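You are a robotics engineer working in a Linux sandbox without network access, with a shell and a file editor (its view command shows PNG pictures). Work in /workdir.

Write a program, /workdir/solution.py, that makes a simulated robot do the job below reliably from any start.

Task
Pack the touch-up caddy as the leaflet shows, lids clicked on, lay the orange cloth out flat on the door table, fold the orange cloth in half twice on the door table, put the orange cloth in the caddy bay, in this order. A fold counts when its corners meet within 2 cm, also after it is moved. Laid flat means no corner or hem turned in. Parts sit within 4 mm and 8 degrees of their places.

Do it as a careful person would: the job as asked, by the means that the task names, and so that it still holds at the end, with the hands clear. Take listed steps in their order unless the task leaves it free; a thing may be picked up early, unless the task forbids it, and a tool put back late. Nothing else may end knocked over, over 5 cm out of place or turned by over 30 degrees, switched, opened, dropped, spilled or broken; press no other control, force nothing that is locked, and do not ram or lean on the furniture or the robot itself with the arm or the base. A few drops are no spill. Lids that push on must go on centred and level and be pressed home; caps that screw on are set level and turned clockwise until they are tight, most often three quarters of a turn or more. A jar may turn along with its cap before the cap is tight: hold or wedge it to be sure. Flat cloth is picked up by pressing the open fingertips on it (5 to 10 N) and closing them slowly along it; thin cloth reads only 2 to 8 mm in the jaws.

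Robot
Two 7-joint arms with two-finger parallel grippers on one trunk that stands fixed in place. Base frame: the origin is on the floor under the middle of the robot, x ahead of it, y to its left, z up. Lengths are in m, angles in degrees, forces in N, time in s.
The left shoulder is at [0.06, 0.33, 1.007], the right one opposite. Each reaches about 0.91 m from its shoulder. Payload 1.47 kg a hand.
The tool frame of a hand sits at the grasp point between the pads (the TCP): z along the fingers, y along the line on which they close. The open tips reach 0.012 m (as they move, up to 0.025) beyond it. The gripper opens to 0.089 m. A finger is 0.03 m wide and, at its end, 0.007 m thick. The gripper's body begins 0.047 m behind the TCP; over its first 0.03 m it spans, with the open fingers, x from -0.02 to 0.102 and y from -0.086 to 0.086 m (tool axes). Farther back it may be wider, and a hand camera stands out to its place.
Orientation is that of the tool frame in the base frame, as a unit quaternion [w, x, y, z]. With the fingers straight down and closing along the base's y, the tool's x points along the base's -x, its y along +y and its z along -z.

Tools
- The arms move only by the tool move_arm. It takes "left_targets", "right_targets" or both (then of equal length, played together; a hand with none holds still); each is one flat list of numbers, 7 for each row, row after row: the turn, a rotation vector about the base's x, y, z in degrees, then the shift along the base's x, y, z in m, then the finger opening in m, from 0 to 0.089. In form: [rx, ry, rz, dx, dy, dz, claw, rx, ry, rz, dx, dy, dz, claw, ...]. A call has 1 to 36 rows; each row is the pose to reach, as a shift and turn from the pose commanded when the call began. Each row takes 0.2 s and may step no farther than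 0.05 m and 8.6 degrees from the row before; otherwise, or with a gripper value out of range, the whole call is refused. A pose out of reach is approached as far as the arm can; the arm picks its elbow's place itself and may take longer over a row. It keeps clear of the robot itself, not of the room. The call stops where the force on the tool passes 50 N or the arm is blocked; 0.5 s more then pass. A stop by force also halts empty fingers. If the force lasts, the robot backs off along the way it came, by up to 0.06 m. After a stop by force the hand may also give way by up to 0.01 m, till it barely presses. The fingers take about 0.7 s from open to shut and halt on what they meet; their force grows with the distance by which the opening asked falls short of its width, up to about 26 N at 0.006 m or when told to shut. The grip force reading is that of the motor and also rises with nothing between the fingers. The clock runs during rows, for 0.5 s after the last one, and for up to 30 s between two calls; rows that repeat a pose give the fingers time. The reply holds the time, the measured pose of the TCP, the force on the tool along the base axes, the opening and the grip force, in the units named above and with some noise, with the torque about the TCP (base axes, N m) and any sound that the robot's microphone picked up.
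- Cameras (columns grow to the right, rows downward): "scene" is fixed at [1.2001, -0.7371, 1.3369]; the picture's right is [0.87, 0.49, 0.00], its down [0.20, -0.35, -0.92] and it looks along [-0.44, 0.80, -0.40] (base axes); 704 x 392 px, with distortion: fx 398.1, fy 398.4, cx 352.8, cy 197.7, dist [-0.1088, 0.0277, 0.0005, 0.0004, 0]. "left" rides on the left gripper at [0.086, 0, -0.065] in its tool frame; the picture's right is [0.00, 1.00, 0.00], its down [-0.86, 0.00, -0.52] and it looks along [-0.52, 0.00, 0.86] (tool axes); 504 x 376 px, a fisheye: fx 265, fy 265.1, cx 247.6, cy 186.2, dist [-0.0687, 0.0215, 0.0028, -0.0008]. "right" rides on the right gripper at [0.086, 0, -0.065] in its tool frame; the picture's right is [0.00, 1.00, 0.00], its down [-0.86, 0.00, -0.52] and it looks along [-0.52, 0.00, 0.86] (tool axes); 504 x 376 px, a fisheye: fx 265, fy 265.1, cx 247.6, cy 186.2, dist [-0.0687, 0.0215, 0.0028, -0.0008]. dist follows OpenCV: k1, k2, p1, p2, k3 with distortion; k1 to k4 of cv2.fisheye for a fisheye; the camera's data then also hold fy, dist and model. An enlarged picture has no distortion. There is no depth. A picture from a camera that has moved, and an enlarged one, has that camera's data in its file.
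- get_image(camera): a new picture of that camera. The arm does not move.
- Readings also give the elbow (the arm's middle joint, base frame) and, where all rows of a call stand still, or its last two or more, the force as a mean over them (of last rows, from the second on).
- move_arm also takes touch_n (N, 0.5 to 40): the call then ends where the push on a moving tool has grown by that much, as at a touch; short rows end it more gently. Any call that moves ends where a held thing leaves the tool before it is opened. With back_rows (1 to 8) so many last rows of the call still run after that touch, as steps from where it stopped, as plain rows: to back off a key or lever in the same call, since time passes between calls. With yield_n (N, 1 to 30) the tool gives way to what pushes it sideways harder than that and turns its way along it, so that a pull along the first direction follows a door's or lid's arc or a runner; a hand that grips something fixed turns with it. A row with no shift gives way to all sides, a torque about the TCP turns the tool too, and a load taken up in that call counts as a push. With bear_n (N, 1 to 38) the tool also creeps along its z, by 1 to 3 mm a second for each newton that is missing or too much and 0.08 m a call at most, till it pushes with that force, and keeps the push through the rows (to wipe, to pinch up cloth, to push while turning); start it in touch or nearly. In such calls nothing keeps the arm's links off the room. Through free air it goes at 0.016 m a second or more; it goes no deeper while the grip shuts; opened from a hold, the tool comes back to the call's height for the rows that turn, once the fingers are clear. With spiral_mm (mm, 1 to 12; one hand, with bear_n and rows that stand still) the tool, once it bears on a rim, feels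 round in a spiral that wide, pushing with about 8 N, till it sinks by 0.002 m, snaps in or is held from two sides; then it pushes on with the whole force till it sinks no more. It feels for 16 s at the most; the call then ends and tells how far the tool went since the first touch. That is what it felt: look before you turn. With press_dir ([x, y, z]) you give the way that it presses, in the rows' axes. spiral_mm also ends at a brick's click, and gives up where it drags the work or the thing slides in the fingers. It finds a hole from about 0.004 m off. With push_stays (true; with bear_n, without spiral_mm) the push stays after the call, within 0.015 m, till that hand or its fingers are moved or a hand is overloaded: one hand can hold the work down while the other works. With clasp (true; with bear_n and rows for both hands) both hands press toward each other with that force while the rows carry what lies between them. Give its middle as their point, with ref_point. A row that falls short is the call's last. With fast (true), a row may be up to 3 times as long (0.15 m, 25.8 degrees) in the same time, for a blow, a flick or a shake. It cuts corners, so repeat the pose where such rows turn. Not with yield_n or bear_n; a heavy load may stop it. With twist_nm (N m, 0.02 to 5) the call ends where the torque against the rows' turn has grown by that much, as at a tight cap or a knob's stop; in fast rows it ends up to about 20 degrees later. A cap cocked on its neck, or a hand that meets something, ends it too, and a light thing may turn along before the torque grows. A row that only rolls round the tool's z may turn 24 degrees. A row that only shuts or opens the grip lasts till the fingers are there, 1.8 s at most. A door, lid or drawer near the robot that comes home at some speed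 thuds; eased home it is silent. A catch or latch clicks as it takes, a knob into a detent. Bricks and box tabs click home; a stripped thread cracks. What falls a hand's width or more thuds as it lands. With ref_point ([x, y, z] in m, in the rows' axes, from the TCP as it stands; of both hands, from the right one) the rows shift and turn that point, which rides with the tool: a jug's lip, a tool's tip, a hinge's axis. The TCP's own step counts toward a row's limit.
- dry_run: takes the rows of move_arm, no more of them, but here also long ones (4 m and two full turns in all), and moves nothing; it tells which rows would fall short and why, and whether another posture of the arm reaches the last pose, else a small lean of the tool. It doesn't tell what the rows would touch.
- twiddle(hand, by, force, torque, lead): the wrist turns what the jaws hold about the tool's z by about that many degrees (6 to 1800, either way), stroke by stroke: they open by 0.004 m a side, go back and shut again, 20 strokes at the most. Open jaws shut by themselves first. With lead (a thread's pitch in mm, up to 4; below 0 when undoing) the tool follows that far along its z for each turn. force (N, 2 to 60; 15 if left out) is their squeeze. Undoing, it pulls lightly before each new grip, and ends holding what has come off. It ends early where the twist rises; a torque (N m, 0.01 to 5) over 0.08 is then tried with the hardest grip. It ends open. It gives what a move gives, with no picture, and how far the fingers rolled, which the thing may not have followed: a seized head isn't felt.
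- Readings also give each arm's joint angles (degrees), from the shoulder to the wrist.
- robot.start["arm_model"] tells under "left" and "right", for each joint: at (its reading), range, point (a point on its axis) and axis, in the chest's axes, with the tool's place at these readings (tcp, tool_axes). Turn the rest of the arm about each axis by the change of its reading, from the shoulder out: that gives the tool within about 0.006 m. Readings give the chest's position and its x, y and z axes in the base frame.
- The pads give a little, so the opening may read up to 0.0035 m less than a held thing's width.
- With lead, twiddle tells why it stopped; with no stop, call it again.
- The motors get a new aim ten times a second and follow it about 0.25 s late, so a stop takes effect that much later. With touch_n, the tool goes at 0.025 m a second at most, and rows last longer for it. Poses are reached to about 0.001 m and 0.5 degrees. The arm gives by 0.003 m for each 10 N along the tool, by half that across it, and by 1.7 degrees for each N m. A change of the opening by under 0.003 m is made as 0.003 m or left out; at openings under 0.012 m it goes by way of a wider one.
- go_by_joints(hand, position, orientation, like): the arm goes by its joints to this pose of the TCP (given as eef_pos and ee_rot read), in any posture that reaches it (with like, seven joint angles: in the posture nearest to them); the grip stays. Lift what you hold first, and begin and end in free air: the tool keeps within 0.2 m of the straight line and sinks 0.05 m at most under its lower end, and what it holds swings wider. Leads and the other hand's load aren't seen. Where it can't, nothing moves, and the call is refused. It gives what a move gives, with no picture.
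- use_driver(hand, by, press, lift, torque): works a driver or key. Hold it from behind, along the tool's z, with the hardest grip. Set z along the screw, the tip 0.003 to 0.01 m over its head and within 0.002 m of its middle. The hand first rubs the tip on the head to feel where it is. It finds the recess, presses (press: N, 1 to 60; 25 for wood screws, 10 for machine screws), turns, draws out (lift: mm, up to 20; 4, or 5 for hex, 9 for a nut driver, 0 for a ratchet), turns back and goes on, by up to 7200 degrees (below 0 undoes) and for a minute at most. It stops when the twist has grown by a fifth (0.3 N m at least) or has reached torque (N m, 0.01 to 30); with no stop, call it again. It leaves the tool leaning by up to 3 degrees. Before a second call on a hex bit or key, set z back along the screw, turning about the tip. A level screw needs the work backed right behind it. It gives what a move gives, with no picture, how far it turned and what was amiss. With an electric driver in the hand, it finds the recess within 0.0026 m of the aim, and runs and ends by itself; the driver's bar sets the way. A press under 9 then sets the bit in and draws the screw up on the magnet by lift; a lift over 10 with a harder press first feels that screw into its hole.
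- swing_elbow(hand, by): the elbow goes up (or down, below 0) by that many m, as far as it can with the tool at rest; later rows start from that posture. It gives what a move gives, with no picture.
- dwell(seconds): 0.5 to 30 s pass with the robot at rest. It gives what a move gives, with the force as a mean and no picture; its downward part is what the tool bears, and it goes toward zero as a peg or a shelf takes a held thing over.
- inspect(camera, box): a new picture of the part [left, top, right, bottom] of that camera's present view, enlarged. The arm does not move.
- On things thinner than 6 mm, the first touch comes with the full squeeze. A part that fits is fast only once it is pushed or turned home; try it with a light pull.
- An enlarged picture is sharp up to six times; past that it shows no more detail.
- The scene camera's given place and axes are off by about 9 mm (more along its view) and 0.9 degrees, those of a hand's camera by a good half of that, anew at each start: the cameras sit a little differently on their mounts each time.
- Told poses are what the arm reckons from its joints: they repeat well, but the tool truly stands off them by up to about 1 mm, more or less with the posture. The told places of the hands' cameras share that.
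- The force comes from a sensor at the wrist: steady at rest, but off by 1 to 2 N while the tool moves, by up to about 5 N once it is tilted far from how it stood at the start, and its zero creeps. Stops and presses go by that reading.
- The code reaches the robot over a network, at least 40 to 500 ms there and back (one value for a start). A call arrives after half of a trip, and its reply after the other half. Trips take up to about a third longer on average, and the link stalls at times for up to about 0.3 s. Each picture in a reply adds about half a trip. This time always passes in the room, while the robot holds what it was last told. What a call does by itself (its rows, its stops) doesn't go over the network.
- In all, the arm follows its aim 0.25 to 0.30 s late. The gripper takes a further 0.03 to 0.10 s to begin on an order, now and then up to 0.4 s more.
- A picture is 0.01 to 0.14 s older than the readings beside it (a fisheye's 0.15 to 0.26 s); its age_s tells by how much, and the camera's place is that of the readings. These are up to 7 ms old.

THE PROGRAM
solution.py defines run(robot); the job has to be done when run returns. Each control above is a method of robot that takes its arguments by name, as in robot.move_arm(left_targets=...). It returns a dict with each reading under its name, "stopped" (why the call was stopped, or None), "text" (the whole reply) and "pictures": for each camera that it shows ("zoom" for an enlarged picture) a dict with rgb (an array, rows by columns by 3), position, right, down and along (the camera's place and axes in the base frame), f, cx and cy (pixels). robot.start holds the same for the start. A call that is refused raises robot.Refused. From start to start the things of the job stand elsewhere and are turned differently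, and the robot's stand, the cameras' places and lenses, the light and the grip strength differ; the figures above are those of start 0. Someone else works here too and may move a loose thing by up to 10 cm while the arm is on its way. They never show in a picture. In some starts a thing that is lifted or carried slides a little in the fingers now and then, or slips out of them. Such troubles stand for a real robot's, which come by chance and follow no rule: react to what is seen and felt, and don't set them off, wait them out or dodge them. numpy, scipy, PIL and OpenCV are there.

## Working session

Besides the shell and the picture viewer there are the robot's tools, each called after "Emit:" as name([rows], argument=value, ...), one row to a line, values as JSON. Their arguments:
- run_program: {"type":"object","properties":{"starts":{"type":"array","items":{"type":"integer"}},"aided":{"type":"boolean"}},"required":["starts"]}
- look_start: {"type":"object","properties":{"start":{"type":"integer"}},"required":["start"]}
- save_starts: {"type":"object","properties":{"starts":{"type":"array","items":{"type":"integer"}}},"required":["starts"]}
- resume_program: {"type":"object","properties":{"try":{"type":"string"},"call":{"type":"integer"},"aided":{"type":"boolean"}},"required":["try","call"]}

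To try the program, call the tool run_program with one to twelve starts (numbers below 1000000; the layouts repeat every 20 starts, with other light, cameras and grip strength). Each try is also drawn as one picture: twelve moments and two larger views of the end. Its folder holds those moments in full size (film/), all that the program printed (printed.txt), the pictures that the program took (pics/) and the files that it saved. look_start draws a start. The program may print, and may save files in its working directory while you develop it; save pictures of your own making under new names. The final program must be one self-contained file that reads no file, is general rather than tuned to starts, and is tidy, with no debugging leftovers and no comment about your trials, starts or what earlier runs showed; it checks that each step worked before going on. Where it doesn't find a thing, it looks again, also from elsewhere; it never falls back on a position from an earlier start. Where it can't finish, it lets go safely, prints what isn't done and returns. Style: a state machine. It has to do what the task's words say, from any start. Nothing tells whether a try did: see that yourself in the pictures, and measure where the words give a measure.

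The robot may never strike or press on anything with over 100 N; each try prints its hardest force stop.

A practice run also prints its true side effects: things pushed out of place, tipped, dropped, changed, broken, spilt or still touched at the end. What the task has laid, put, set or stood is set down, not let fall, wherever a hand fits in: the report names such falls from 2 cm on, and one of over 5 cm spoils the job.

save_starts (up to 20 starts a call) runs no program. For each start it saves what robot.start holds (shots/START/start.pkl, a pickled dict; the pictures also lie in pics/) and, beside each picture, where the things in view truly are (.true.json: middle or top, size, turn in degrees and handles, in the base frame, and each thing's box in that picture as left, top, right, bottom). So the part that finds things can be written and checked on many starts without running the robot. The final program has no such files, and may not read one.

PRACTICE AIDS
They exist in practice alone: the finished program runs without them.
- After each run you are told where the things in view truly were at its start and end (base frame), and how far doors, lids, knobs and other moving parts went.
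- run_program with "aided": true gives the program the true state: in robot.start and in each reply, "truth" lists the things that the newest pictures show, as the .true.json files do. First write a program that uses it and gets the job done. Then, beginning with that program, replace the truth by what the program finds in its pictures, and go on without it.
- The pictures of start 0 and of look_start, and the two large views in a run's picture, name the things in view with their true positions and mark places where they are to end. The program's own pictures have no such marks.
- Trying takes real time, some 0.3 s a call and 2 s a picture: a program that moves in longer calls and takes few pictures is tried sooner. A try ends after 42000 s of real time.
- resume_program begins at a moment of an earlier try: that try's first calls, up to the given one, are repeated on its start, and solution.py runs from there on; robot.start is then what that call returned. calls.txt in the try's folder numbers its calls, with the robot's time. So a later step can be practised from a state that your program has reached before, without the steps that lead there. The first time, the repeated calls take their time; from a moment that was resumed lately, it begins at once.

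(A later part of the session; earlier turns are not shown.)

```bash
cd /workdir; cat src/g_fold*
```

```text
class Standing:
    """The states that slide the leaflet's stand out of the way and back."""

    PARKED = 0.925

    def __init__(self, job):
        self.job, self.rig, self.eye = job, job.rig, job.eye
        self.pose = self.home = self.goal = self.then = None
        self.slides = 0

    def find(self):
        """Looks for the stand where it should be, then from other places."""
        expected = self.pose if self.pose is not None else np.array([0.5, self.job.rack[1] - 0.58])
        models = [(BOARD[[3, 0, 1, 2]], 0.62, 0.58), (PLATE, 0.52, 0.84)]
        for aside, (corners, camera_x, x) in product((0, 0.15, -0.15), models[::1 if expected[0] < 0.72 else -1]):
            y = expected[1] + aside
            self.rig.go(self.rig.left, (*self.eye.pose([camera_x, y + 0.04, 1.38], 0, 25), WIDE), still=1)
            view = self.eye.look((0.65, y), (0.35, 0.42), TABLE + 0.1)
            pose = spot_stand(view, self.job.wood, corners, (x, y), (0.2, 0.2))
            dbg_stand(self, pose)  #dbg
            if pose is not None:
                self.pose = pose
                return
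        raise Trouble('the leaflet was not found')

    def note_place(self):
        self.find()
        self.home = self.pose
        return self.job.folding.find_heap

    def park(self):
        self.goal, self.then, self.slides = np.array([self.PARKED, self.home[1] + 0.015, 0]), self.job.folding.look_at_cloth, 0
        return self.check

    def bring_back(self):
        self.goal, self.then, self.slides = self.home, self.job.withdraw, 0
        return self.check

    def check(self):
        self.find()
        if length(self.pose[:2] - self.goal[:2]) < 0.02 and abs(self.pose[2] - self.goal[2]) < 6:
            return self.then
        self.slides += 1
        if self.slides > 4:
            raise Trouble('the leaflet cannot be slid')
        return self.slide

    def slide(self):
        """The right hand takes the stand by its gusset from behind and slides it along the table."""
        rig, arm = self.rig, self.rig.right
        blocked = rig.go(arm, (*gusset_hold(self.pose, 0.13), 0.06), gusset_hold(self.pose, 0.04), gusset_hold(self.pose), still=1)
        if not blocked:
            rig.go(arm, (None, None, 0), still=1)
            dbg('gusset', arm.width)  #dbg
            if 0.001 < arm.width < 0.007:
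                way = self.goal - self.pose
                aside = np.array([0, max(self.pose[1], self.goal[1]), 0])
                between = [(self.pose + share * way) * (1, 0, 1) + aside for share in (0.08, 0.92)]
                if not rig.go(arm, *map(gusset_hold, [*between, self.goal]), step=0.035):
                    self.pose = self.goal
        rig.go(arm, (None, None, 0.05), (None, None), (arm.p - 0.11 * arm.R[:, 2], None))
        if arm.p[0] > 0.6:
            rest = self.job.folding.rest(arm)
            rig.go(arm, (rest[0] + (0.13, 0.1, -0.02), rest[1]))
            rig.swing(arm, *rest, self.job.RIGHT_POSTURE)
        return self.check

    def is_clear_of(self, outline):
        """Whether the stand can slide away without running into the cloth."""
        return outline.rim[:, 1].min() > placed(self.home, STAND_HALF * (1, 1))[1] + 0.01


class Folding:
    """The states that lay the cloth out, fold it and put it into the bay."""

    MOST_LAYS = 26
    BLUNT = 0.0065     # a corner that falls short by more is stroked
    CREASE_Y = 0.075   # where both arms reach the ends of a crease that runs along x

    def __init__(self, job):
        self.job, self.rig, self.eye = job, job.rig, job.eye
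        self.left, self.right = job.rig.arms
        self.outline = self.pinches = None
        self.last, self.let_go_at = None, np.zeros((0, 2))   # the last kind of lay, and where it ended
        self.lays = self.square_lays = self.failures = 0
        self.stroked = np.inf   # the worst corner before the last strokes since the last lay
        self.missed = []   # pinches that took nothing
        self.folds = 0
        self.flat = self.stowed = False
        self.chance = np.random.default_rng(0)

    @property
    def y(self):
        """The middle of the room that the stand has left."""
        return self.job.standing.home[1] + 0.035

    def rest(self, arm):
        return np.array([0.42, self.y + (0.3 if arm is self.left else -0.4), 1.17]), tool(0, 30)

    # ---- looking

    def see(self, ys, z=TABLE):
        """The cloth's outline, from the first of these places along the table that shows all of it."""
        for y in ys:
            plans = {self.left: [(*self.eye.pose([0.52, y, 1.36], 0, 26), WIDE)]}
            if self.job.standing.pose[0] > 0.8:
                plans[self.right] = [(*self.rest(self.right), WIDE)]
            self.rig.move(plans, still=1)
            for arm in plans:
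                self.rig.raise_elbow(arm)
            plan = Map(self.eye.look((0.65, y), 0.34), (0.65, y), 0.34, z, 0.003)
            mask = cloth_mask(plan, self.job.wood)
            if mask.sum() * plan.cell ** 2 > 0.005 and not mask[:, :4].any() and not mask[:, -4:].any():
                low, high = plan.grid[mask > 0].min(0), plan.grid[mask > 0].max(0)
                middle, half = (low + high) / 2, (high - low) / 2 + 0.025
                plan = Map(self.eye.look(middle, half), middle, half, z)
                self.outline = Outline(plan, cloth_mask(plan, self.job.wood))
                dbg_cloth(self)  #dbg
                return self.outline
        raise Trouble('the cloth was not found')

    def see_in_room(self):
        return self.see(self.y + np.array([0, 0.2, 0.45, -0.12]))

    # ---- pinching and letting go

    def plan(self, arm, xy, yaws, opening, inward=(0, 0)):
        """A pinch, or None; there is none on the rack, nor past the stand's end, where other things lie."""
        floor, standing = ground(self.job.rack, xy), self.job.standing
        if floor >= RACK_TOP or xy[1] < standing.home[1] - STAND_HALF[1] + 0.015:
            return None
        return plan_pinch(arm, xy, floor, yaws, opening, inward, np.vstack([self.job.packing.obstacles(), stand_cloud(standing.pose)]))

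    def approach(self, pinches, claw):
        def way(pinch):
            p, R, _ = pinch.pose(0.03, claw)
            return [(p - 0.07 * R[:, 2], R, claw), (p, R, claw)]

        stopped = self.rig.move({pinch.arm: way(pinch) for pinch in pinches})
        if stopped:
            self.raise_hands(pinch.arm for pinch in pinches)
        return not stopped

    def pinch(self, pinches):
        """Presses the open fingertips on the cloth, closes them along it and lifts a little. Lets go again unless every hand holds."""
        opening = pinches[0].opening
        if not self.approach(pinches, opening):
            return False
        closing = [(-0.0035, claw) for claw in np.linspace(opening, 0, int(opening / 0.0052) + 1)]
        steps = [(0.008, opening), (-0.0035, opening), *closing, (-0.0035, 0), (0.004, 0), (0.004, 0), (0.014, 0), (0.03, 0)]
        stopped = self.rig.move({pinch.arm: [pinch.pose(*step) for step in steps] for pinch in pinches})
        dbg('pinch', stopped, [(np.round(p.xy, 3).tolist(), round(p.yaw), int(p.tilt), p.arm.width) for p in pinches])  #dbg
        if stopped or min(pinch.arm.width for pinch in pinches) < HOLDING:
            self.unpinch(pinches)
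            return False
        return True

    def unpinch(self, pinches):
        """A pinch played backwards: the pressing fingertips draw the gathered cloth flat again."""
        claws = np.arange(0.006, pinches[0].opening + 0.009, 0.007)
        steps = [(0.006, 0), (-0.0012, 0), *[(-0.0012, claw) for claw in claws], (-0.0012, claws[-1]), (0.02, claws[-1])]
        self.rig.move({pinch.arm: [pinch.pose(*step) for step in steps] for pinch in pinches}, step=0.03)
        self.raise_hands(pinch.arm for pinch in pinches)

    def raise_hands(self, arms):
        self.rig.move({arm: [(at(arm.p, max(arm.p[2], TABLE + 0.13)), None)] for arm in arms})

    def release_at(self, arm, xy, yaw, inward, least_tilt=0):
        tilt = max(arm.least_tilt(xy - 0.03 * inward, TABLE, yaw), arm.least_tilt(xy, TABLE, yaw), least_tilt)
        return Pinch(arm, xy - PINCH / 2 * inward, TABLE, yaw, tilt if tilt < 32 else 0, PINCH, inward)

    # ---- laying the cloth out

    def count_lay(self):
        self.lays += 1
        self.stroked = np.inf
        if self.lays > self.MOST_LAYS:
            raise Trouble('the cloth could not be laid out and folded neatly')

    def tip_pinches(self):
        """(doubt, tip, pinch) for the ways in which the left hand can take a tip. Those far from where the cloth was last held are likely to be corners."""
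        outline = self.outline
        origin = self.let_go_at.mean(0) if len(self.let_go_at) else outline.middle
        for tip, turn in product(outline.tips, (0, 45, -45, 90)):
            for inset in (0.036, 0.05, 0.065, 0.085):
                pinch = self.plan(self.left, tip.xy + inset * tip.inward, wrap(around(heading(tip.inward) + 90 + turn, 15), 180), PINCH, tip.inward * (turn != 90))
                if pinch and outline.depth(pinch.xy) > 0.006:
                    failed = sum(length(pinch.xy - old.xy) < 0.02 and 1 + (abs(wrap(pinch.yaw - old.yaw, 180)) < 25) for old in self.missed)
                    yield tip.doubt + 800 * inset - 300 * length(tip.xy - origin) + abs(turn) / 8 + pinch.tilt / 2 + 12 * failed, tip, pinch
                    break

    def lay_from_one_hand(self, courses, turn_over=False):
        """Lets the cloth hang from a tip and draws it out along the one of the courses (start, end) that suits the wrist."""
        rig, arm = self.rig, self.left
        choices = list(self.tip_pinches())
        if not choices:
            raise Trouble('no part of the cloth is within reach')
        _, tip, pinch = min(choices, key=lambda choice: choice[0] + 6 * self.failures * self.chance.normal())
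        if not self.pinch([pinch]):
            self.missed.append(pinch)
            return
        trailing = pinch.yaw - heading(tip.inward) + 180 * turn_over
        yaw, start, end = min(((wrap(trailing + heading(start - end)), start, end) for start, end in courses), key=lambda course: abs(course[0]))
        yaw, way, first = np.clip(yaw, -120, 120), unit(end - start), arm.p[:2]
        dbg('one hand', tip.xy, round(tip.angle), round(tip.doubt), yaw)  #dbg
        hang = [(first, 0.15, pinch.yaw), ((first + start) / 2, 0.46, (pinch.yaw + yaw) / 2), (start, 0.46, yaw)]
        lay = [(start, 0.4), (end - 0.07 * way, 0.035), (end, 0.008)]
        stopped = rig.go(arm, *[carrying(*goal) for goal in hang], still=2)
        stopped = stopped or rig.go(arm, *[carrying(xy, height, yaw) for xy, height in lay], step=0.04)
        if stopped:
            rig.go(arm, (at(arm.p, max(arm.p[2], TABLE + 0.2)), None, PINCH))
        else:
            self.unpinch([self.release_at(arm, end, yaw, -way)])
        self.last, self.let_go_at, self.missed = 'one hand', end[None], []

    def find_heap(self):
        """Takes the cloth out of the stand's way, into the lane between the stand and the caddy."""
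        lane = (self.job.standing.home[1] + STAND_HALF[1] + self.job.rack[1] - BAY_HALF[1]) / 2 + 0.01
        outline = self.see(lane + np.array([-0.05, 0.2, -0.3]))
        if self.job.standing.is_clear_of(outline):
            return self.job.standing.park
        self.count_lay()
        self.lay_from_one_hand([(np.array([0.42, lane]), np.array([0.83, lane]))])
        return self.find_heap

    def lay_anew(self):
        """A cloth that was spread out before is turned over, which brings corners that are tucked under to the top."""
        ends = np.array([(0.59, self.y + 0.27), (0.59, self.y - 0.19)])
        self.lay_from_one_hand([ends, ends[::-1] + (0, -0.05)], self.last == 'square')
        return self.look_at_cloth

    def look_at_cloth(self):
        """Decides what the cloth needs next in order to lie flat."""
        before = self.outline.share
        outline = self.see_in_room()
        self.folds = 0
        spread = outline.share > 0.97 and outline.sides.min() > SIDE - 0.012
        if outline.share > 0.9 and self.BLUNT < outline.gaps.max() < min(self.stroked - 0.004, 0.05):
            return self.stroke_corners
        self.flat = spread and outline.gaps.max() < min(0.0075 + 0.001 * self.square_lays, 0.011)
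        if self.flat:
            return self.fold_first
        self.count_lay()
        self.failures = self.failures + 1 if abs(outline.share - before) < 0.04 and outline.share < 0.9 else 0
        if self.last == 'square' and self.square_lays % 4 == 0:
            return self.lay_anew
        for kind, a, b in self.holds():
            if (a - b) @ (0.5, 1) < 0:
                a, b = b, a
            yaws = around(heading(a - b) - 90, 45 if kind == 'square' else 75)
            self.pinches = [self.plan(self.left, a, yaws, PINCH, b - a), self.plan(self.right, b, yaws, PINCH, a - b)]
            if all(self.pinches) and length(a - b) > 0.17:
                self.last = kind
                return self.lay_from_both_hands
        return self.lay_anew

    def stroke_corners(self):
        """At each corner that falls short, one hand holds the cloth down while a fingertip of the other one strokes outward."""
        outline = self.outline
        self.stroked = outline.gaps.max()
        for corner, gap in zip(outline.corners[outline.gaps > self.BLUNT], outline.gaps[outline.gaps > self.BLUNT]):
            inward = unit(outline.corners.mean(0) - corner)
            arm, other = self.rig.arms[::1 if inward[1] < 0 else -1]
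            yaw, first = wrap(heading(inward) + 90, 180), corner + max(2 * gap + 0.024, 0.075) * inward
            aside = turned(inward, 90) * np.sign(cross(inward, corner - arm.shoulder[:2]))

            def stroke(xy, height, lean):
                return one_finger(xy, height + np.sin(np.radians(lean)) @ (FINGERTIP, HALF_FINGER), leaning(lean[1] * aside - lean[0] * inward) @ tool(yaw), WIDE, inward)

            lean = next((lean for lean in sorted(product(range(8, 33, 4), range(0, 21, 4)), key=sum) if arm.reaches(*stroke(corner, 0, lean)[:2])), None)
            hold = self.plan(other, corner + 0.34 * inward, [yaw], 0.01)
            dbg('stroke', arm.side, corner, gap, yaw, lean, bool(hold))  #dbg
            if lean and hold and self.plan(arm, corner + 0.04 * inward, [yaw], WIDE):
                steps = [(first, 0.008, 0.008), (first, 0.008, -0.004), (first, -0.0015, -0.004)]
                steps += [(xy, -0.0015, -0.004) for xy in np.linspace(first, corner, 8)] + [(corner, 0.01, -0.004), (corner, 0.03, 0.03)]
                if not self.rig.move({arm: [stroke(first, height, lean) for height in (0.1, 0.03)], other: [hold.pose(height, 0.01) for height in (0.1, 0.03)]}):
                    self.rig.move({arm: [stroke(xy, height, lean) for xy, height, _ in steps], other: [hold.pose(height, 0.01) for *_, height in steps]})
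                self.raise_hands(self.rig.arms)
        return self.look_at_cloth

    def holds(self):
        """Pairs of spots for the two hands, the most promising first: the ends of a hem where one shows, else those of a diagonal."""
        outline = self.outline

        def at_hem(a, b):
            way = unit(b - a)
            return a + 0.03 * way + 0.012 * turned(way, 90), b - 0.03 * way + 0.012 * turned(way, 90)

        if outline.share > 0.7:
            corners = np.where(outline.gaps[:, None] < 0.02, outline.corners, outline.nearest(outline.corners))
            far = max(range(4), key=lambda i: outline.outward(i)[0])
            turn_it = outline.gaps[[far - 1, far]].max() > max(outline.gaps[[far - 3, far - 2]].max(), 0.0075)
            flaws = outline.gaps + np.roll(outline.gaps, 1) + abs(outline.sides - SIDE)
            for i in (far + np.array([-1, 0, 2] if turn_it else [0, -1, 2])) % 4 if outline.share > 0.93 else flaws.argsort():
                if max(outline.gaps[i - 1], outline.gaps[i]) < 0.05:
                    yield 'square', *at_hem(corners[i - 1], corners[i])
        for doubt, a, b in sorted(outline.hems(), key=lambda hem: hem[0]):
            if doubt < (7 if self.last == 'diagonal' else 2.2) and self.last != 'hem':
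                yield 'hem', *at_hem(a, b)
        a, b = outline.ends()
        if length(b - a) > 0.335 and self.last != 'diagonal':
            yield 'diagonal', a + 0.03 * unit(b - a), b - 0.03 * unit(b - a)

    def pair(self, middle, angle, apart, height, yaw=-90, lean=(0, 0)):
        """Poses of both hands on a line at that angle, the left one ahead. Their yaw counts from the line; near the parked stand they lean away from it."""
        spots = [middle + side * apart / 2 * along(angle) for side in (1, -1)]
        return {arm: carrying(xy, height, angle + yaw, (max(lean[0], 250 * (xy[0] - 0.66)), lean[1])) for arm, xy in zip(self.rig.arms, spots)}

    def carry(self, pairs, **options):
        return self.rig.move({arm: [pair[arm] for pair in pairs] for arm in self.rig.arms}, **options)

    def lay_from_both_hands(self):
        """Hangs the cloth from both hands, pulls it taut and draws it out on the table, the same face up.

        Where it can, it draws it up over the table's edge, which combs out corners that are tucked under."""
        rig, (a, b) = self.rig, (pinch.held for pinch in self.pinches)
        if not self.pinch(self.pinches):
            self.last = None
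            return self.look_at_cloth
        angle, apart, middle = heading(a - b), length(a - b) - 0.008, (a + b) / 2
        toward_robot = (self.outline.middle - middle) @ along(angle - 90) > -0.02
        top, height = np.array([0.69 if toward_robot else 0.45, self.y]), 0.27 if self.last == 'diagonal' else 0.335
        lean = (10 * toward_robot, 0)
        self.carry([self.pair((middle + top) / 2, (angle + 90) / 2, apart, 0.6 * height), self.pair(top, 90, apart, height, lean=2 * np.array(lean))], still=1)
        before, spread = self.left.p[1] - self.right.p[1], np.array([0, (0.39 - apart) / 2, 0])
        if min(self.left.width, self.right.width) > HOLDING:
            rig.move({self.left: [(self.left.p + spread, None)], self.right: [(self.right.p - spread, None)]}, step=0.02, touch_n=2)
            apart += self.left.p[1] - self.right.p[1] - before - 0.003
        dbg('taut', self.last, toward_robot, round(apart, 3), self.left.width, self.right.width)  #dbg
        self.last = 'diagonal' if apart > 0.3 else self.last
        drop = 0.3 if apart < 0.27 else 0.24
        if toward_robot or min(self.left.width, self.right.width) < HOLDING:
            end = 0.7 - drop
            path = [(0.78, drop + 0.03)] * 3 + [(0.768, drop), (end + 0.08, 0.025), (end, 0.008)]
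        else:
            end = 0.42 + drop
            path = [(OFF_TABLE, drop + 0.03)] * 3 + [(OFF_TABLE, drop - 0.1), (0.41, drop - 0.1), (end - 0.06, 0.025), (end, 0.008)]
        pairs = [self.pair(np.array([x, self.y]), 90, apart, height, lean=lean) for x, height in path]
        if self.carry(pairs, step=0.04):
            self.carry([self.pair(np.array([0.6, self.y]), 90, apart, 0.2), pairs[-1]])
        self.let_go_at = (end, self.y) + np.outer((1, -1), (0, apart / 2))
        self.unpinch([self.release_at(arm, xy, 0, np.array([0, side]), 0 if toward_robot else 8) for arm, xy, side in zip(rig.arms, self.let_go_at, (-1, 1))])
        self.square_lays += self.last == 'square'
        return self.look_at_cloth

    # ---- folding

    def fold_first(self):
        """Lifts the cloth by its midline, so that the halves hang together, and draws it out with the crease along x and one end at the table's edge."""
        opening, way = 0.05, along(-90)
        a, b = self.outline.midline(90)
        line = heading(a - b)
        a, b = a - HALF_FINGER * along(line), b + HALF_FINGER * along(line)
        pinches = [self.plan(arm, xy, [line], opening) for arm, xy in zip(self.rig.arms, (a, b))]
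        if not all(pinches) or not self.pinch(pinches):
            self.count_lay()
            return self.lay_anew if self.chance.random() < 0.3 else self.look_at_cloth
        apart, drop = length(a - b) - 0.001, (SIDE - opening) / 2
        end = np.array([TABLE_NEAR + 0.01 + HALF_FINGER, self.CREASE_Y]) - opening / 2 * way

        def pair(near, angle, height, lean):
            return self.pair(near + apart / 2 * along(angle), angle, apart, height, 0, lean * along(angle + 90))

        start, skew = end - (drop + 0.065) * way + (0.012, 0), 15
        self.carry([pair(b + share * (start - b), line + share * (skew - line), drop + 0.03, 15 * share) for share in (0, 1 / 3, 2 / 3, 1)], step=0.025, still=2)
        dbg_shot(self, 'up', start + (0.14, 0))  #dbg
        lay = [(0.97, drop + 0.01, 15), (0.69, drop - 0.015, 20), (0.2, 0.028, 30), (0, 0.011, 35)]
        self.carry([pair(end + share * (start - end), skew * share ** 1.5, height, lean) for share, height, lean in lay], step=0.025)
        dbg('folded', self.left.width, self.right.width)  #dbg
        self.leave_cloth(self.rig.arms, way)
        self.last, self.let_go_at = None, np.zeros((0, 2))
        return self.check_first_fold

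    def leave_cloth(self, arms, way):
        """Opens the fingers a little and draws them off the edge that they hold, which they tip over."""
        leaving = [(0.004, 0, 0.012), (0.01, 0, 0.018), (0.024, 0.006, 0.018), (0.045, 0.025, 0.018), (0.04, 0.06, 0.018)]
        self.rig.move({arm: [(arm.p + at(ahead * way, rise), None, claw) for ahead, rise, claw in leaving] for arm in arms})

    def check_first_fold(self):
        outline = self.see(self.CREASE_Y + np.array([0.04, 0.25, -0.12]))
        short, long = np.sort(outline.sides).reshape(2, 2)
        if abs(short - SIDE / 2).max() < 0.012 and abs(long - SIDE).max() < 0.016 and outline.gaps.max() < 0.011:
            self.folds = 1
            return self.fold_second
        return self.look_at_cloth

    def take_overhang(self, ends):
        """Takes the cloth's near end by its faces, at one spot for each arm. Gives where the hands then are, or None.

        One finger presses on the cloth and slides it over the table's edge, the other one closes on it from below."""
        y = np.mean([end[1] for end in ends.values()])
        edge = table_edge(self.eye.look((TABLE_NEAR, y), (0.03, 0.19)), y) + 0.003
        near, far = self.outline.midline(180)
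        angle = heading(far - near)
        dbg('edge', edge, list(ends.values()), angle)  #dbg

        def move(steps):
            def pose(arm, slid, height, lean, claw):
                R = leaning((lean, 0)) @ tool((90 if arm is self.left else -90) + (1 - slid) * angle)
                first = ends[arm] + BITE * along(angle)
                return one_finger(first + slid * (edge - first[0]) * along(0), height, R, claw, along(0))

            return self.rig.move({arm: [pose(arm, *step) for step in steps] for arm in ends})

        if move([(0, 0.12, 0, SCOOP), (0, 0.035, 0, SCOOP)]):
            return None
        slide = [(0, 0.015), (0, 0.004), (0, -0.001)] + [(slid, -0.001) for slid in np.linspace(0, 1, 2 + int(abs(near[0] + BITE - edge) / 0.008))]
        scoop = [(0.001, lean, SCOOP) for lean in range(0, 36, 7)] + [(0.001, 35, claw) for claw in np.linspace(SCOOP, 0.022, 6)]
        scoop += [(0.006, 35, 0.014), (0.009, 35, 0.006)] + [(0.01, 35, 0)] * 3
        stopped = move([(*step, 0, SCOOP) for step in slide]); dbg_near(self, 'slid')  #dbg
        slide = []  #dbg
        stopped = move([(*step, 0, SCOOP) for step in slide] + [(1, *step) for step in scoop])
        dbg('scoop', stopped, [(arm.width, arm.force) for arm in ends])  #dbg
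        dbg_near(self, 'scooped')  #dbg
        if stopped or min(arm.width for arm in ends) < 2 * HOLDING:
            move([(1, 0.012, 35, SCOOP), (1, 0.012, 0, SCOOP), (1, 0.1, 0, SCOOP)])
            return None
        return np.array([(edge, end[1] + BITE * along(angle)[1]) for end in ends.values()])

    def fold_second(self):
        """Takes one end of the cloth by its corners, draws the cloth nearer, and lays that end on the other one."""
        near, far = self.outline.midline(180)
        angle, upper = heading(far - near), SIDE / 2 - BITE
        way, lanes = along(angle), np.outer((1, -1), (SIDE / 4 - HALF_FINGER - 0.002) * along(angle + 90))
        spots = self.take_overhang(dict(zip(self.rig.arms, self.outline.nearest(near + lanes))))
        if spots is None:
            self.count_lay()
            return self.check_first_fold

        def carry(origins, steps, **options):
            self.carry([{arm: carrying(xy + ahead * way, height, yaw + angle, lean * way) for arm, xy, yaw in zip(self.rig.arms, origins, (90, -90))}
                        for ahead, height, lean in steps], **options)

        crease = spots.mean(0) + 0.015 * way
        carry(spots, [(-0.02, 0.035, 30)], step=0.02)
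        carry(crease + lanes, [(-0.55 * upper, 0.92 * upper, 15)], step=0.02, still=2)
        dbg_shot(self, 'drawn', crease, 0.15, 0.93)  #dbg
        carry(crease + lanes, [(-0.25 * upper, 0.98 * upper, 10), (0.15 * upper, 0.92 * upper, 0), (0.45 * upper, 0.72 * upper, 0)], step=0.02, still=2)
        expected = crease + SIDE / 2 * way
        plan = Map(self.eye.look(expected, (0.06, 0.11)), expected, (0.06, 0.11))
        shift = far_end(plan.grid[cloth_mask(plan, self.job.wood) > 0], expected, angle)
        dbg('far end', expected, shift, self.eye.truth and tru(self.eye.truth).get('orange cloth', {}).get('own_corners'))  #dbg
        dbg_save(np.pad(cv2.resize(plan.rgb[..., ::-1].astype(np.uint8), None, fx=2, fy=2), ((95, 95), (30, 30), (0, 0))), 'far')  #dbg
        carry(expected + shift - BITE * way + lanes, [(-0.008, 0.06, -20), (0.003, 0.035, -33), (0, 0.013, -35)], step=0.015, still=1)
        dbg('folded', self.left.width, self.right.width)  #dbg
        dbg_shot(self, 'over', expected, 0.13, 0.9)  #dbg
        self.leave_cloth(self.rig.arms, way)
        return self.check_second_fold

    def check_second_fold(self):
        outline = self.see(self.CREASE_Y + np.array([0.04, 0.25, -0.12]))
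        if abs(outline.sides - SIDE / 2).max() < 0.016 and outline.gaps.max() < 0.016:
            self.folds = 2
            return self.take_folded
        return self.look_at_cloth

    # ---- into the bay

    def take_folded(self):
        if self.take_overhang({self.left: self.outline.midline(180)[0]}) is None:
            self.count_lay()
            return self.check_second_fold
        return self.stow

    def stow(self):
        """Hangs the folded cloth from the hand and draws it over the bay's side wall, so that its loose corners trail."""
        rig, arm, rack, drop = self.rig, self.left, self.job.rack, SIDE / 2 - BITE
        way, floor = along(rack[2] + 90), BAY_FLOOR - TABLE
        end = placed(rack, BAY_MIDDLE) + (drop - SIDE / 4 + 0.002) * way
        start, lifted = end - (drop + 0.11) * way, arm.p[:2] + (drop + 0.02, 0)
        rig.go(arm, carrying(arm.p[:2] + (0.6 * drop, 0), 0.8 * drop, 90, (20, 0)), carrying(lifted, drop + 0.03, 90), step=0.025)
        dbg_shot(self, 'lifted', arm.p)  #dbg
        rig.go(arm, *[carrying(lifted + share * (start - lifted), drop + 0.03, 90 + share * (rack[2] - 90)) for share in (1 / 3, 2 / 3, 1)], step=0.025, still=2)
        dbg_shot(self, 'over', start)  #dbg
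        lay = [(drop + 0.1, drop + 0.02, 0), (drop + 0.02, drop - 0.005, 10), (0.04, floor + 0.035, 25), (0, floor + 0.013, 30)]
        rig.go(arm, *[carrying(end - back * way, height, rack[2], -lean * way) for back, height, lean in lay], step=0.02)
        dbg('stowed', arm.width)  #dbg
        dbg_shot(self, 'laid', end, 0.14, 0.9)  #dbg
        rig.go(arm, *[(arm.p + at(ahead * way, rise), None, claw) for ahead, rise, claw in ((0.002, 0, 0.012), (0.008, 0.001, 0.016), (0.02, 0.012, 0.016), (0.035, 0.035, 0.016), (0.04, 0.12, 0.016))])
        return self.check_bay

    def check_bay(self):
        rack = self.job.rack
        outline = self.see(rack[1] + np.array([0, -0.3, -0.55]), BAY_FLOOR + 0.004)
        inside = (abs(own(rack, outline.rim) - BAY_MIDDLE) < BAY_HALF + 0.006).all()
        self.stowed = inside and abs(outline.share - 0.25) < 0.05
        return self.job.standing.bring_back if self.stowed else self.look_at_cloth
```

```bash
cd /workdir; cat src/b_vis.py src/e_cloth.py src/h_job.py src/z_dbg.py
```

```text
# ---------------------------------------------------------------- pictures

class View:
    """An enlarged (undistorted) picture of a hand camera, corrected for how the camera sits on its mount."""

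    def __init__(self, picture, mount):
        axes = Rot.from_matrix(np.stack([picture['right'], picture['down'], picture['along']], 1)).as_matrix()
        self.picture = picture
        self.position = picture['position'] + axes @ mount[:3]
        self.axes = axes @ Rot.from_rotvec(mount[3:]).as_matrix()
        self.middle = np.array([picture['cx'], picture['cy']])

    def pixels(self, points):
        d = (points - self.position) @ self.axes
        return self.middle + self.picture['f'] * d[..., :2] / np.maximum(d[..., 2:], 1e-3)

    def points(self, pixels, z):
        rays = at((pixels - self.middle) / self.picture['f'], 1.0) @ self.axes.T
        return (self.position + rays * ((z - self.position[2]) / rays[..., 2])[..., None])[..., :2]

    def colours(self, points):
        """Colours at a two-dimensional array of points; black outside the picture."""
        return cv2.remap(self.picture['rgb'].astype(np.float32), self.pixels(points).astype(np.float32), None, cv2.INTER_LINEAR)


class Map:
    """A view redrawn on a level plane: rows run along -x, columns along -y."""

    def __init__(self, view, centre, half, z=TABLE, cell=0.001):
        self.cell, self.origin = cell, np.asarray(centre[:2]) + half
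        rows, columns = np.indices(np.round(2 * np.broadcast_to(half, 2) / cell).astype(int))
        self.grid = self.xy(np.dstack([columns, rows]))
        self.rgb = view.colours(at(self.grid, z))
        self.seen = cv2.erode((self.rgb.max(2) > 0).astype(np.uint8), np.ones((7, 7), np.uint8)) > 0

    def xy(self, cells):
        return self.origin - np.asarray(cells, float)[..., ::-1] * self.cell

    def cells(self, xy):
        return ((self.origin - np.asarray(xy)[..., :2]) / self.cell)[..., ::-1]


def tints(rgb):
    """Log ratios red/green and green/blue, and log brightness."""
    red, green, blue = np.moveaxis(np.log(rgb + 4), -1, 0)
    return np.stack([red - green, green - blue, green], -1)


class Eye:
    """The left hand's camera."""

    def __init__(self, rig):
        self.rig, self.arm, self.mount = rig, rig.left, np.zeros(6)

    def pose(self, position, yaw=0.0, tilt=31.0):
        R = tool(yaw, tilt)
        return np.asarray(position) - R @ CAMERA_PLACE, R

    def look(self, centre, half, z=TABLE):
        """Enlarges the part of the picture that shows this patch."""
        patch = at(np.asarray(centre[:2]) + np.array([(a, b) for a in (-1, 0, 1) for b in (-1, 0, 1)]) * half, z)
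        d = ((patch - self.arm.p) @ self.arm.R - CAMERA_PLACE) @ CAMERA_AXES
        lens = self.rig.robot.start['pictures']['left']
        size = np.array(lens['rgb'].shape[1::-1])
        angle = np.arccos(unit(d)[:, 2:])
        pixels = [lens['cx'], lens['cy']] + lens['f'] * unit(d[:, :2]) * angle * (1 + lens['dist'][0] * angle ** 2)
        low, high = np.clip(pixels.min(0) - 6, 0, size - 40), np.clip(pixels.max(0) + 6, 40, size)
        reply = self.rig.robot.inspect(camera='left', box=[int(v) for v in (*low, *high)])
        self.truth = reply.get('truth')  #dbg
        return View(reply['pictures']['zoom'], self.mount)


# ---------------------------------------------------------------- the caddy

RACK_TOP, BAY_FLOOR = 0.904, 0.885
PITCH = 0.07
SLOT_X, STRIP_X, MARKER_Y = 0.045, 0.0295, 0.035
BAY_MIDDLE, BAY_HALF = np.array([-0.1245, 0.0]), np.array([0.0995, 0.11])


def circle(centre, radius, count):
    normals = along(np.arange(count) * 360 / count + 5)
    return np.hstack([centre + radius * normals, normals])


def rectangle(centre, half):
    rows = []
    for axis in (0, 1):
        normal, side = np.eye(2)[axis], np.eye(2)[1 - axis] * half
        for sign in (-1, 1):
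            rows += [[*(centre + sign * normal * half + s * side), *(sign * normal)] for s in np.linspace(-0.7, 0.7, 2 + int(half[1 - axis] / 0.004))]
    return np.array(rows)


COLUMNS = -PITCH, 0.0, PITCH
RACK_RIMS = np.vstack([circle([0, y], 0.01825, 32) for y in COLUMNS] + [circle([0, MARKER_Y], 0.0076, 16)]
                      + [rectangle([SLOT_X, y], [0.008, 0.025]) for y in COLUMNS]
                      + [rectangle([STRIP_X, y], [0.0045, 0.025]) for y in COLUMNS])


def spot_rack(view, centre, half):
    """Rough pose of the rack, by its pattern of dark holes, or None."""
    plan = Map(view, centre, half, RACK_TOP, 0.002)
    light = cv2.GaussianBlur(tints(plan.rgb)[..., 2], (0, 0), 1)
    offsets = -0.002 * np.moveaxis(np.indices((141, 141)) - 70, 0, -1)
    best = 0.6, None
    for yaw in range(-45, 46, 3):
        x, y = np.moveaxis(turned(offsets, -yaw), -1, 0)
        dark = (np.hypot(x, wrap(y, PITCH)) < 0.018) | (np.hypot(x, y - MARKER_Y) < 0.008)
        area = (abs(x) < 0.023) & (abs(y) < 0.104)
        pattern = np.where(area, dark[area].mean() - dark, 0).astype(np.float32)
        weights = area.astype(np.float32) / area.sum()
        spread = cv2.filter2D(light ** 2, -1, weights) - cv2.filter2D(light, -1, weights) ** 2
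        match = cv2.filter2D(light, -1, pattern / area.sum()) / np.sqrt(np.maximum(spread, 0.01)) / pattern[area].std()
        if match.max() > best[0]:
            best = match.max(), np.array([*plan.grid.reshape(-1, 2)[match.argmax()], yaw])
    return best[1]


def find_edges(view, rims, pose, z, reach):
    """Pixels of the strongest edges across the rims (rows of point and normal), and which of them were found."""
    steps = np.arange(-reach, reach, 0.0001)
    points = at(placed(pose, rims[:, None, :2] + steps[:, None] * rims[:, None, 2:]), z)
    colours = view.colours(points)
    strength = length(gaussian_filter1d(colours, 3, axis=1, order=1))
    best = strength.argmax(1)
    found = (best > 0) & (best < len(steps) - 1) & (strength.max(1) > 0.6) & (colours.max(2).min(1) > 0)
    return view.pixels(points[np.arange(len(best)), best]), found


def fit_rims(pictures, mount, rims, pose, z, reaches, free_mount=False):
    """Fits the pose of rims at height z, and on request the camera's mount, to the pictures. Also gives the share of the rims that agree."""
    spread = np.repeat([0.004, 0.008], 3)

    def views(guess):
        return [View(picture, guess[3:] * spread if free_mount else mount) for picture in pictures]

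    def misses(guess):
        gaps = [((turned(view.points(pixels, z) - guess[:2], -guess[2]) - rims[:, :2]) * rims[:, 2:]).sum(1)[found]
                for view, (pixels, found) in zip(views(guess), edges)]
        return np.concatenate([*gaps, 0.0003 * guess[3:], [1e-5 * (guess[2] - pose[2])]]) / 0.0003

    fitted = np.r_[pose, mount / spread] if free_mount else np.array(pose, float)
    for reach in reaches:
        edges = [find_edges(view, rims, fitted[:3], z, reach) for view in views(fitted)]
        fitted = least_squares(misses, fitted, loss='cauchy', f_scale=reach / 0.001, x_scale='jac', max_nfev=40).x
    agreeing = (abs(misses(fitted)) < 2.5).sum() / len(rims) / len(pictures)
    return fitted[:3], fitted[3:] * spread if free_mount else mount, agreeing


# ---------------------------------------------------------------- the cloth as it is seen

SIDE = 0.31


@dataclass
class Tip:
    index: int          # on the rim
    xy: np.ndarray
    inward: np.ndarray
    angle: float
    doubt: float        # that it is a corner of the cloth, in degrees


def cloth_mask(plan, wood):
    """The largest orange patch. Beyond the table's edge it has to differ from the reddish floor as well."""
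    tint, x = tints(cv2.GaussianBlur(plan.rgb, (0, 0), 0.8)) - wood, plan.grid[..., 0]
    orange = plan.seen & (tint[..., 0] > 0.18) & (tint[..., 2] > -1.2) & ((x > TABLE_NEAR + 0.008) | (tint[..., 1] > 0.24)) & (x < TABLE_FAR - 0.03)
    orange = cv2.morphologyEx(orange.astype(np.uint8), cv2.MORPH_CLOSE, np.ones((3, 3), np.uint8))
    contours = sorted(cv2.findContours(orange, cv2.RETR_EXTERNAL, cv2.CHAIN_APPROX_NONE)[0], key=cv2.contourArea)
    return cv2.drawContours(np.zeros_like(orange), contours[-1:], -1, 1, -1)


def fit_line(points):
    """Direction and a point of the line through the points."""
    return cv2.fitLine(points * 1e3, cv2.DIST_HUBER, 0, 0.01, 0.01).reshape(2, 2) / [[1.0], [1e3]]


def table_edge(view, y):
    """The x of the table's near edge."""
    plan = Map(view, (TABLE_NEAR, y), (0.02, 0.18))
    change = length(gaussian_filter1d(tints(plan.rgb) * (3, 3, 1), 1.5, axis=0, order=1))
    return plan.grid[np.median(change[:, abs(plan.grid[0, :, 1] - y) > 0.09], 1).argmax(), 0, 0]


def far_end(points, expected, angle):
    """How far the middle of a strip's end lies from where it is expected, given points that cover the strip."""
    ahead, aside = own(np.r_[expected, angle], points).T
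    middle = abs(aside) < 0.06
    if middle.sum() < 500:
        return np.zeros(2)
    end = np.percentile(ahead[middle], 97) + 0.002
    sides = np.percentile(aside[ahead > end - 0.03], (1, 99))
    return turned((end, sides.mean() if abs(np.ptp(sides) - SIDE / 2) < 0.015 else 0), angle)


class Outline:
    """The cloth's silhouette: its rim, anticlockwise in steps of a millimetre, the tips that stand out of it and the four sides that fit it."""

    def __init__(self, plan, mask):
        self.plan = plan  #dbg
        self.share = mask.sum() * plan.cell ** 2 / SIDE ** 2
        self.middle = plan.grid[mask > 0].mean(0)
        contour = max(cv2.findContours(mask, cv2.RETR_EXTERNAL, cv2.CHAIN_APPROX_NONE)[0], key=len)
        rim = gaussian_filter1d(plan.xy(contour[:, 0]), 1.0, axis=0, mode='wrap')
        rim = rim if cross(rim, np.roll(rim, -1, 0)).sum() > 0 else rim[::-1]
        rim = np.vstack([rim, rim[:1]])
        run = np.r_[0, np.cumsum(length(np.diff(rim, axis=0)))]
        self.rim = np.stack([np.interp(np.arange(0, run[-1], 0.001), run, axis) for axis in rim.T], 1)
        self.tips = self.find_tips()
        self.corners = self.fit_corners()
        self.sides = length(self.corners - np.roll(self.corners, 1, 0))
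        self.gaps = np.array([self.gap(corner) for corner in self.corners])

    def find_tips(self):
        def bend(span):
            back, ahead = (unit(np.roll(self.rim, k, 0) - self.rim) for k in (span, -span))
            return np.degrees(np.arctan2(cross(ahead, back), (ahead * back).sum(1))) % 360, unit(ahead + back)

        (close, _), (wide, inward), (widest, _) = bend(8), bend(25), bend(45)
        angles, tips = (wide + close) / 2, []
        while angles.min() < 145 or not tips:
            i = angles.argmin()
            tips.append(Tip(i, self.rim[i], inward[i], angles[i], (abs(close[i] - 100) + abs(wide[i] - 92) + abs(widest[i] - 90)) / 3))
            angles[np.arange(i - 20, i + 21) % len(angles)] = 180
        return tips

    def fit_corners(self):
        box = cv2.boxPoints(cv2.minAreaRect(self.rim.astype(np.float32))).astype(float)
        box = box if cross(box[1] - box[0], box[2] - box[1]) > 0 else box[::-1]
        lines = []
        for a, b in zip(box, np.roll(box, -1, 0)):
            run, depth = (self.rim - a) @ (b - a) / length(b - a) ** 2, cross(unit(b - a), self.rim - a)
            side = self.rim[(abs(run - 0.5) < 0.36) & (depth < 0.3 * length(box - np.roll(box, 1, 0)).min())]
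            lines.append(fit_line(side if len(side) > 30 else np.array([a, b])))
        crossings = [p + u * cross(q - p, v) / cross(u, v) if abs(cross(u, v)) > 0.7 else corner for corner, (u, p), (v, q) in zip(box, np.roll(lines, 1, 0), lines)]
        return np.array(crossings, float)

    def gap(self, corner):
        """How far the rim falls short of a corner, or of the point where the two hems next to it would meet."""
        nearest = length(self.rim - corner).argmin()
        (u, p), (v, q) = (fit_line(self.rim.take(nearest + side * np.arange(18, 60), 0, mode='wrap')) for side in (-1, 1))
        blunt = -self.depth(p + u * cross(q - p, v) / cross(u, v)) if abs(cross(u, v)) > 0.85 else 0.015
        return max(-self.depth(corner), blunt, 0)

    def depth(self, xy):
        """How far a spot lies inside the rim."""
        return cv2.pointPolygonTest((self.rim * 1e3).astype(np.float32), tuple(xy * 1e3), True) / 1e3

    def nearest(self, spots):
        return self.rim[length(np.asarray(spots)[:, None] - self.rim).argmin(1)]

    def midline(self, toward):
        """The middle of the side that faces a direction, and that of the opposite side."""
        middles = self.nearest((self.corners + np.roll(self.corners, -1, 0)) / 2)
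        first = (middles @ along(toward)).argmax()
        return middles[first], middles[first - 2]

    def outward(self, i):
        """The direction in which the side from corner i - 1 to corner i faces."""
        return turned(unit(self.corners[i] - self.corners[i - 1]), -90)

    def ends(self):
        """The two points of the rim that lie farthest apart."""
        rim = self.rim[::3]
        apart = length(rim[:, None] - rim)
        return rim[list(np.unravel_index(apart.argmax(), apart.shape))]

    def hems(self):
        """(doubt, a, b) for all stretches of the rim that could be a whole hem from corner a to corner b."""
        for a, b in permutations(self.tips, 2):
            stretch = np.roll(self.rim, -a.index, 0)[:(b.index - a.index) % len(self.rim) + 1]
            span, way = length(b.xy - a.xy), unit(b.xy - a.xy)
            if 0.22 < span < SIDE + 0.02 and len(stretch) < 360:
                sharper, blunter = sorted((a.angle, b.angle))
                bow = abs(cross(way, stretch - a.xy)).max()
                yield abs(span - 0.3) / 0.025 + bow / 0.015 + max(sharper - 100, 0) / 5 + max(blunter - 105, 0) / 20 + 0.8 * abs(way[0]), a.xy, b.xy


# ---------------------------------------------------------------- how to pinch the cloth

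PINCH, SCOOP = 0.042, 0.06                 # openings from which the fingers pinch, and take an overhang
BITE = 0.026                               # how much of an overhang the fingers take
OFF_TABLE = TABLE_NEAR - 0.025             # x at which the cloth hangs in front of the table
HOLDING = 0.0007                           # least opening with cloth between the shut fingers


@dataclass
class Pinch:
    arm: Arm
    xy: np.ndarray
    floor: float
    yaw: float
    tilt: float
    opening: float
    inward: np.ndarray   # the finger on this side keeps its place while the other one closes on it; zero: both move

    @property
    def held(self):
        """Where the fingers meet."""
        closing = along(self.yaw + 90)
        return self.xy + self.opening / 2 * closing * np.sign(closing @ self.inward)

    def pose(self, height, claw):
        xy = self.held + (self.xy - self.held) * claw / self.opening
        return (*tip_pose(xy, self.floor + height, self.yaw, self.tilt, claw), claw)


def plan_pinch(arm, xy, floor, yaws, opening, inward, cloud):
    """The pinch at the first of the yaws that the arm reaches fairly upright and clear of the points, or None."""
    choices = []
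    for rank, yaw in enumerate(yaws):
        pinch = Pinch(arm, xy, floor, yaw, 0.0, opening, np.asarray(inward))
        pinch.tilt = max(arm.least_tilt(spot, floor, yaw) for spot in (xy, pinch.held))
        if pinch.tilt <= 32 and clearance(*pinch.pose(0, opening), near(cloud, xy, 0.2)) > 0.003:
            choices.append((rank + max(pinch.tilt - 16, 0) / 4, pinch))
    return min(choices, key=lambda choice: choice[0])[1] if choices and xy[0] > TABLE_NEAR + 0.02 else None


def around(yaw, most):
    """Angles that stray ever farther from a yaw, to both sides."""
    return yaw + np.array(sorted(range(-most, most + 1, 15), key=abs))


class Job:
    """What the states share, and the first and last states."""

    LEFT_POSTURE, RIGHT_POSTURE = [-30, 0, 0, 80, 15, 60, -35], [10, -30, 0, 100, 0, 70, 10]

    def __init__(self, robot):
        self.rig = Rig(robot)
        self.eye = Eye(self.rig)
        self.rack = self.wood = None   # pose of the caddy's rack; tints of its bare wood
        self.packing, self.standing, self.folding = Packing(self), Standing(self), Folding(self)

    def get_ready(self):
        """Turns both hands so that their cameras are on the far side."""
        rig, (left, right) = self.rig, self.rig.arms
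        rig.move({left: [(at(left.p, 1.25), None)] * 2, right: [([0.3, right.p[1], 1.22], None), ([0.3, -0.2, 1.25], None)]})
        rig.swing(right, [0.33, -0.25, 1.2], tool(0, 30), self.RIGHT_POSTURE)
        rig.swing(left, *self.eye.pose([0.55, 0.6, 1.33], 0, 28), self.LEFT_POSTURE)
        return self.packing.find_caddy

    def give_up(self):
        """Lowers whatever the hands hold until it touches, lets go, and puts the stand back unless the cloth is in its way."""
        for arm in self.rig.arms:
            if arm.claw < arm.width and arm.width > HOLDING:
                self.rig.go(arm, (at(arm.p, TABLE + 0.03), None), step=0.02, touch_n=4)
                self.rig.go(arm, (None, None, min(arm.width + 0.02, WIDE)), still=2)
            self.rig.go(arm, (arm.p - 0.08 * arm.R[:, 2], None))
        if self.standing.goal is not None and self.standing.is_clear_of(self.folding.see_in_room()):
            return self.standing.bring_back
        return self.withdraw

    def withdraw(self):
        left = self.rig.left
        self.rig.go(left, (at(left.p, max(left.p[2], 1.2)), None))

    def undone(self):
        standing, folding = self.standing, self.folding
        steps = [(f'packing the {seat.colour} {seat.kind.name}', seat.filled) for seat in self.packing.seats] or [('packing the caddy', False)]
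        steps += [('laying the cloth flat', folding.flat), ('folding the cloth twice', folding.folds == 2), ('putting the cloth in the bay', folding.stowed),
                  ('putting the leaflet back', standing.home is None or length(standing.pose[:2] - standing.home[:2]) < 0.04)]
        return [step for step, done in steps if not done]


def run(robot):
    job = Job(robot)
    state, after_trouble = job.get_ready, [job.give_up, job.withdraw]
    state = dbg_begin(job, state)  #dbg
    while state:
        try:
            dbg_state(job, state)  #dbg
            state = state()
        except (Trouble, robot.Refused) as trouble:
            print('Trouble:', trouble)
            state = after_trouble.pop(0) if after_trouble else None
    undone = job.undone()
    print('Not done: ' + '; '.join(undone) if undone else 'All done.')


import builtins, pickle
from itertools import combinations
np.set_printoptions(precision=3, suppress=True, linewidth=220)
DBG = dict(n=0, stop=None, state='')
def dbg(*a):
    with open('log.txt', 'a') as f: builtins.print(*a, file=f)
def tru(things):
    d = {}
    for t in things or []: d.setdefault(t['name'], t)
    return d
def true_near(things, xy):
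    c = [t for t in things or [] if 'centre' in t and 'yaw' in t]
    t = min(c, key=lambda t: np.linalg.norm(np.array(t['centre'][:2]) - xy[:2]), default=None)
    return t and (t['centre'], t['yaw'], t.get('tilt'))
def heard(rig): return [l.replace('the force on the tool changed by as much as was asked; ', 'TOUCH').replace("the commanded pose now lies on the row's line, as far along as the tool got", '').replace('stopped in ', '') for l in rig.reply['text'].split('\n') if not l.startswith(('left_', 'right_', 'time', 'chest', 'left joints', 'right joints', 'hardest', 'stops so'))][:3]
def dbg_move(rig, part, options):
    miss = {a.side: ((a.p - t[-1][0]) * 1e3).round() for a, t in part.items()}
    with open('joints.txt', 'a') as f: builtins.print(rig.reply['time_s'], DBG['state'], *[(a.side[0], a.p, np.round(a.joints).astype(int).tolist()) for a in part], heard(rig) or '', file=f)
    if 'touch_n' not in options and 'bear_n' not in options and (rig.reply['stopped'] or max(length(m) for m in miss.values()) > 5): dbg('  !move', rig.reply['time_s'], miss, str(heard(rig))[:400])
def dbg_save(im, tag):
    im = np.ascontiguousarray(im); cv2.putText(im, '%s %s' % (DBG.get('k', ''), tag), (5, im.shape[0] - 8), 0, 0.7, (255, 255, 255)); cv2.imwrite('see%02d.png' % DBG['n'], im); DBG['n'] += 1
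def dbg_cloth(s):
    o = s.outline; c = tru(s.eye.truth).get('orange cloth'); C = np.array(c['own_corners']) if c else np.zeros((4, 3))
    dbg('SEE', DBG['n'], DBG['state'], s.last, 't', s.rig.reply['time_s'], 'share %.3f' % o.share, 'sides', (o.sides * 1e3).round(), 'gaps', (o.gaps * 1e3).round(), c and c['lies_open'], 'd', (np.array([length(a - b) for a, b in combinations(C, 2)]) * 1e3).round(), 'z', (C[:, 2] * 1e3 - 880).round())
    im = np.clip(o.plan.rgb, 0, 255).astype(np.uint8)[..., ::-1].copy()
    for t in o.tips: cv2.putText(im, '%d' % t.angle, tuple(o.plan.cells(t.xy).astype(int).tolist()), 0, 0.4, (255, 255, 255))
    for k, q in enumerate(C): cv2.circle(im, tuple(o.plan.cells(q).astype(int).tolist()), 2, (255, 0, 0), -1); cv2.putText(im, 'abcd'[k], tuple((o.plan.cells(q + 0.012 * at(unit(o.middle - q[:2]), 0)) + (-4, 4)).astype(int).tolist()), 0, 0.45, (255, 60, 0))
    with open('outlines.pkl', 'ab') as f: pickle.dump(dict(n=DBG['n'], rgb=o.plan.rgb.astype(np.uint8), origin=o.plan.origin, wood=s.job.wood, C=C, last=s.last), f)
    big = np.full((430, 500, 3), 60, np.uint8); h, w = min(im.shape[0], 430), min(im.shape[1], 500); big[(430 - h) // 2:(430 - h) // 2 + h, (500 - w) // 2:(500 - w) // 2 + w] = im[:h, :w]
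    dbg_save(big, '%s %s' % (DBG['state'][:11], s.last or ''))
def dbg_shot(s, tag, xy, half=0.19, z=0.98):
    cam = DBG['scene']; d = (at(xy, z) - cam['position']) @ np.stack([cam['right'], cam['down'], cam['along']], 1); u = np.array([cam['cx'], cam['cy']]) + cam['f'] * d[:2] / d[2]; h = cam['f'] * half / d[2]
    try: r = s.rig.robot.inspect(camera='scene', box=[int(v) for v in (*np.clip(u - (h, 0.86 * h), 0, (660, 350)), *np.clip(u + (h, 0.86 * h), 40, (704, 392)))])
    except Exception as e: return dbg('no shot', e)
    c = tru(r.get('truth')).get('orange cloth'); dbg('SHOT', DBG['n'], tag, s.left.width, s.right.width, c and c['own_corners']); dbg_save(cv2.resize(r['pictures']['zoom']['rgb'][..., ::-1], (500, 430)), tag)
def dbg_stand(s, pose):
    t = tru(s.eye.truth).get('leaflet'); dbg('stand', pose, round(spot_stand.score, 2), t and (t['centre'], t['yaw']))
def dbg_state(job, state):
    DBG['state'] = state.__name__
    if state.__self__ is not job.packing: dbg('>', state.__name__, job.rig.reply['time_s'])
    dbg_hook(job, state)
def dbg_begin(job, state):
    robot = job.rig.robot; pics = robot.start.setdefault('pictures', {})
    for cam in ('left', 'scene'):
        if cam not in pics: pics.update(robot.get_image(camera=cam)['pictures'])
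    DBG['scene'] = pics['scene']
    return dbg_first(job, state)
def dbg_hook(job, state): pass
def dbg_first(job, state): return state
def dbg_views(s, views, kind, colour, xy):
    with open('views.pkl', 'ab') as f: pickle.dump(dict(pics=[v.picture for v in views], kind=kind.name, colour=colour, xy=xy, things=s.eye.truth, mount=s.eye.mount, rack=s.job.rack, wood=s.job.wood, known=[(p.kind.name, p.colour, p.cloud()) for p in s.known()]), f)
def dbg_carry(s, route): return route
def dbg_near(s, tag):
    ims = []
    for arm in s.rig.arms:
        r = s.rig.robot.inspect(camera=arm.side, box=[98, 80, 398, 304]); ims.append(cv2.resize(r['pictures']['zoom']['rgb'][..., ::-1], (288, 215)))
        if arm is s.left: c = tru(r.get('truth')).get('orange cloth')
    dbg('NEAR', DBG['n'], tag, c and c['own_corners']); dbg_save(np.pad(np.vstack(ims), ((0, 0), (106, 106), (0, 0))), tag)
```

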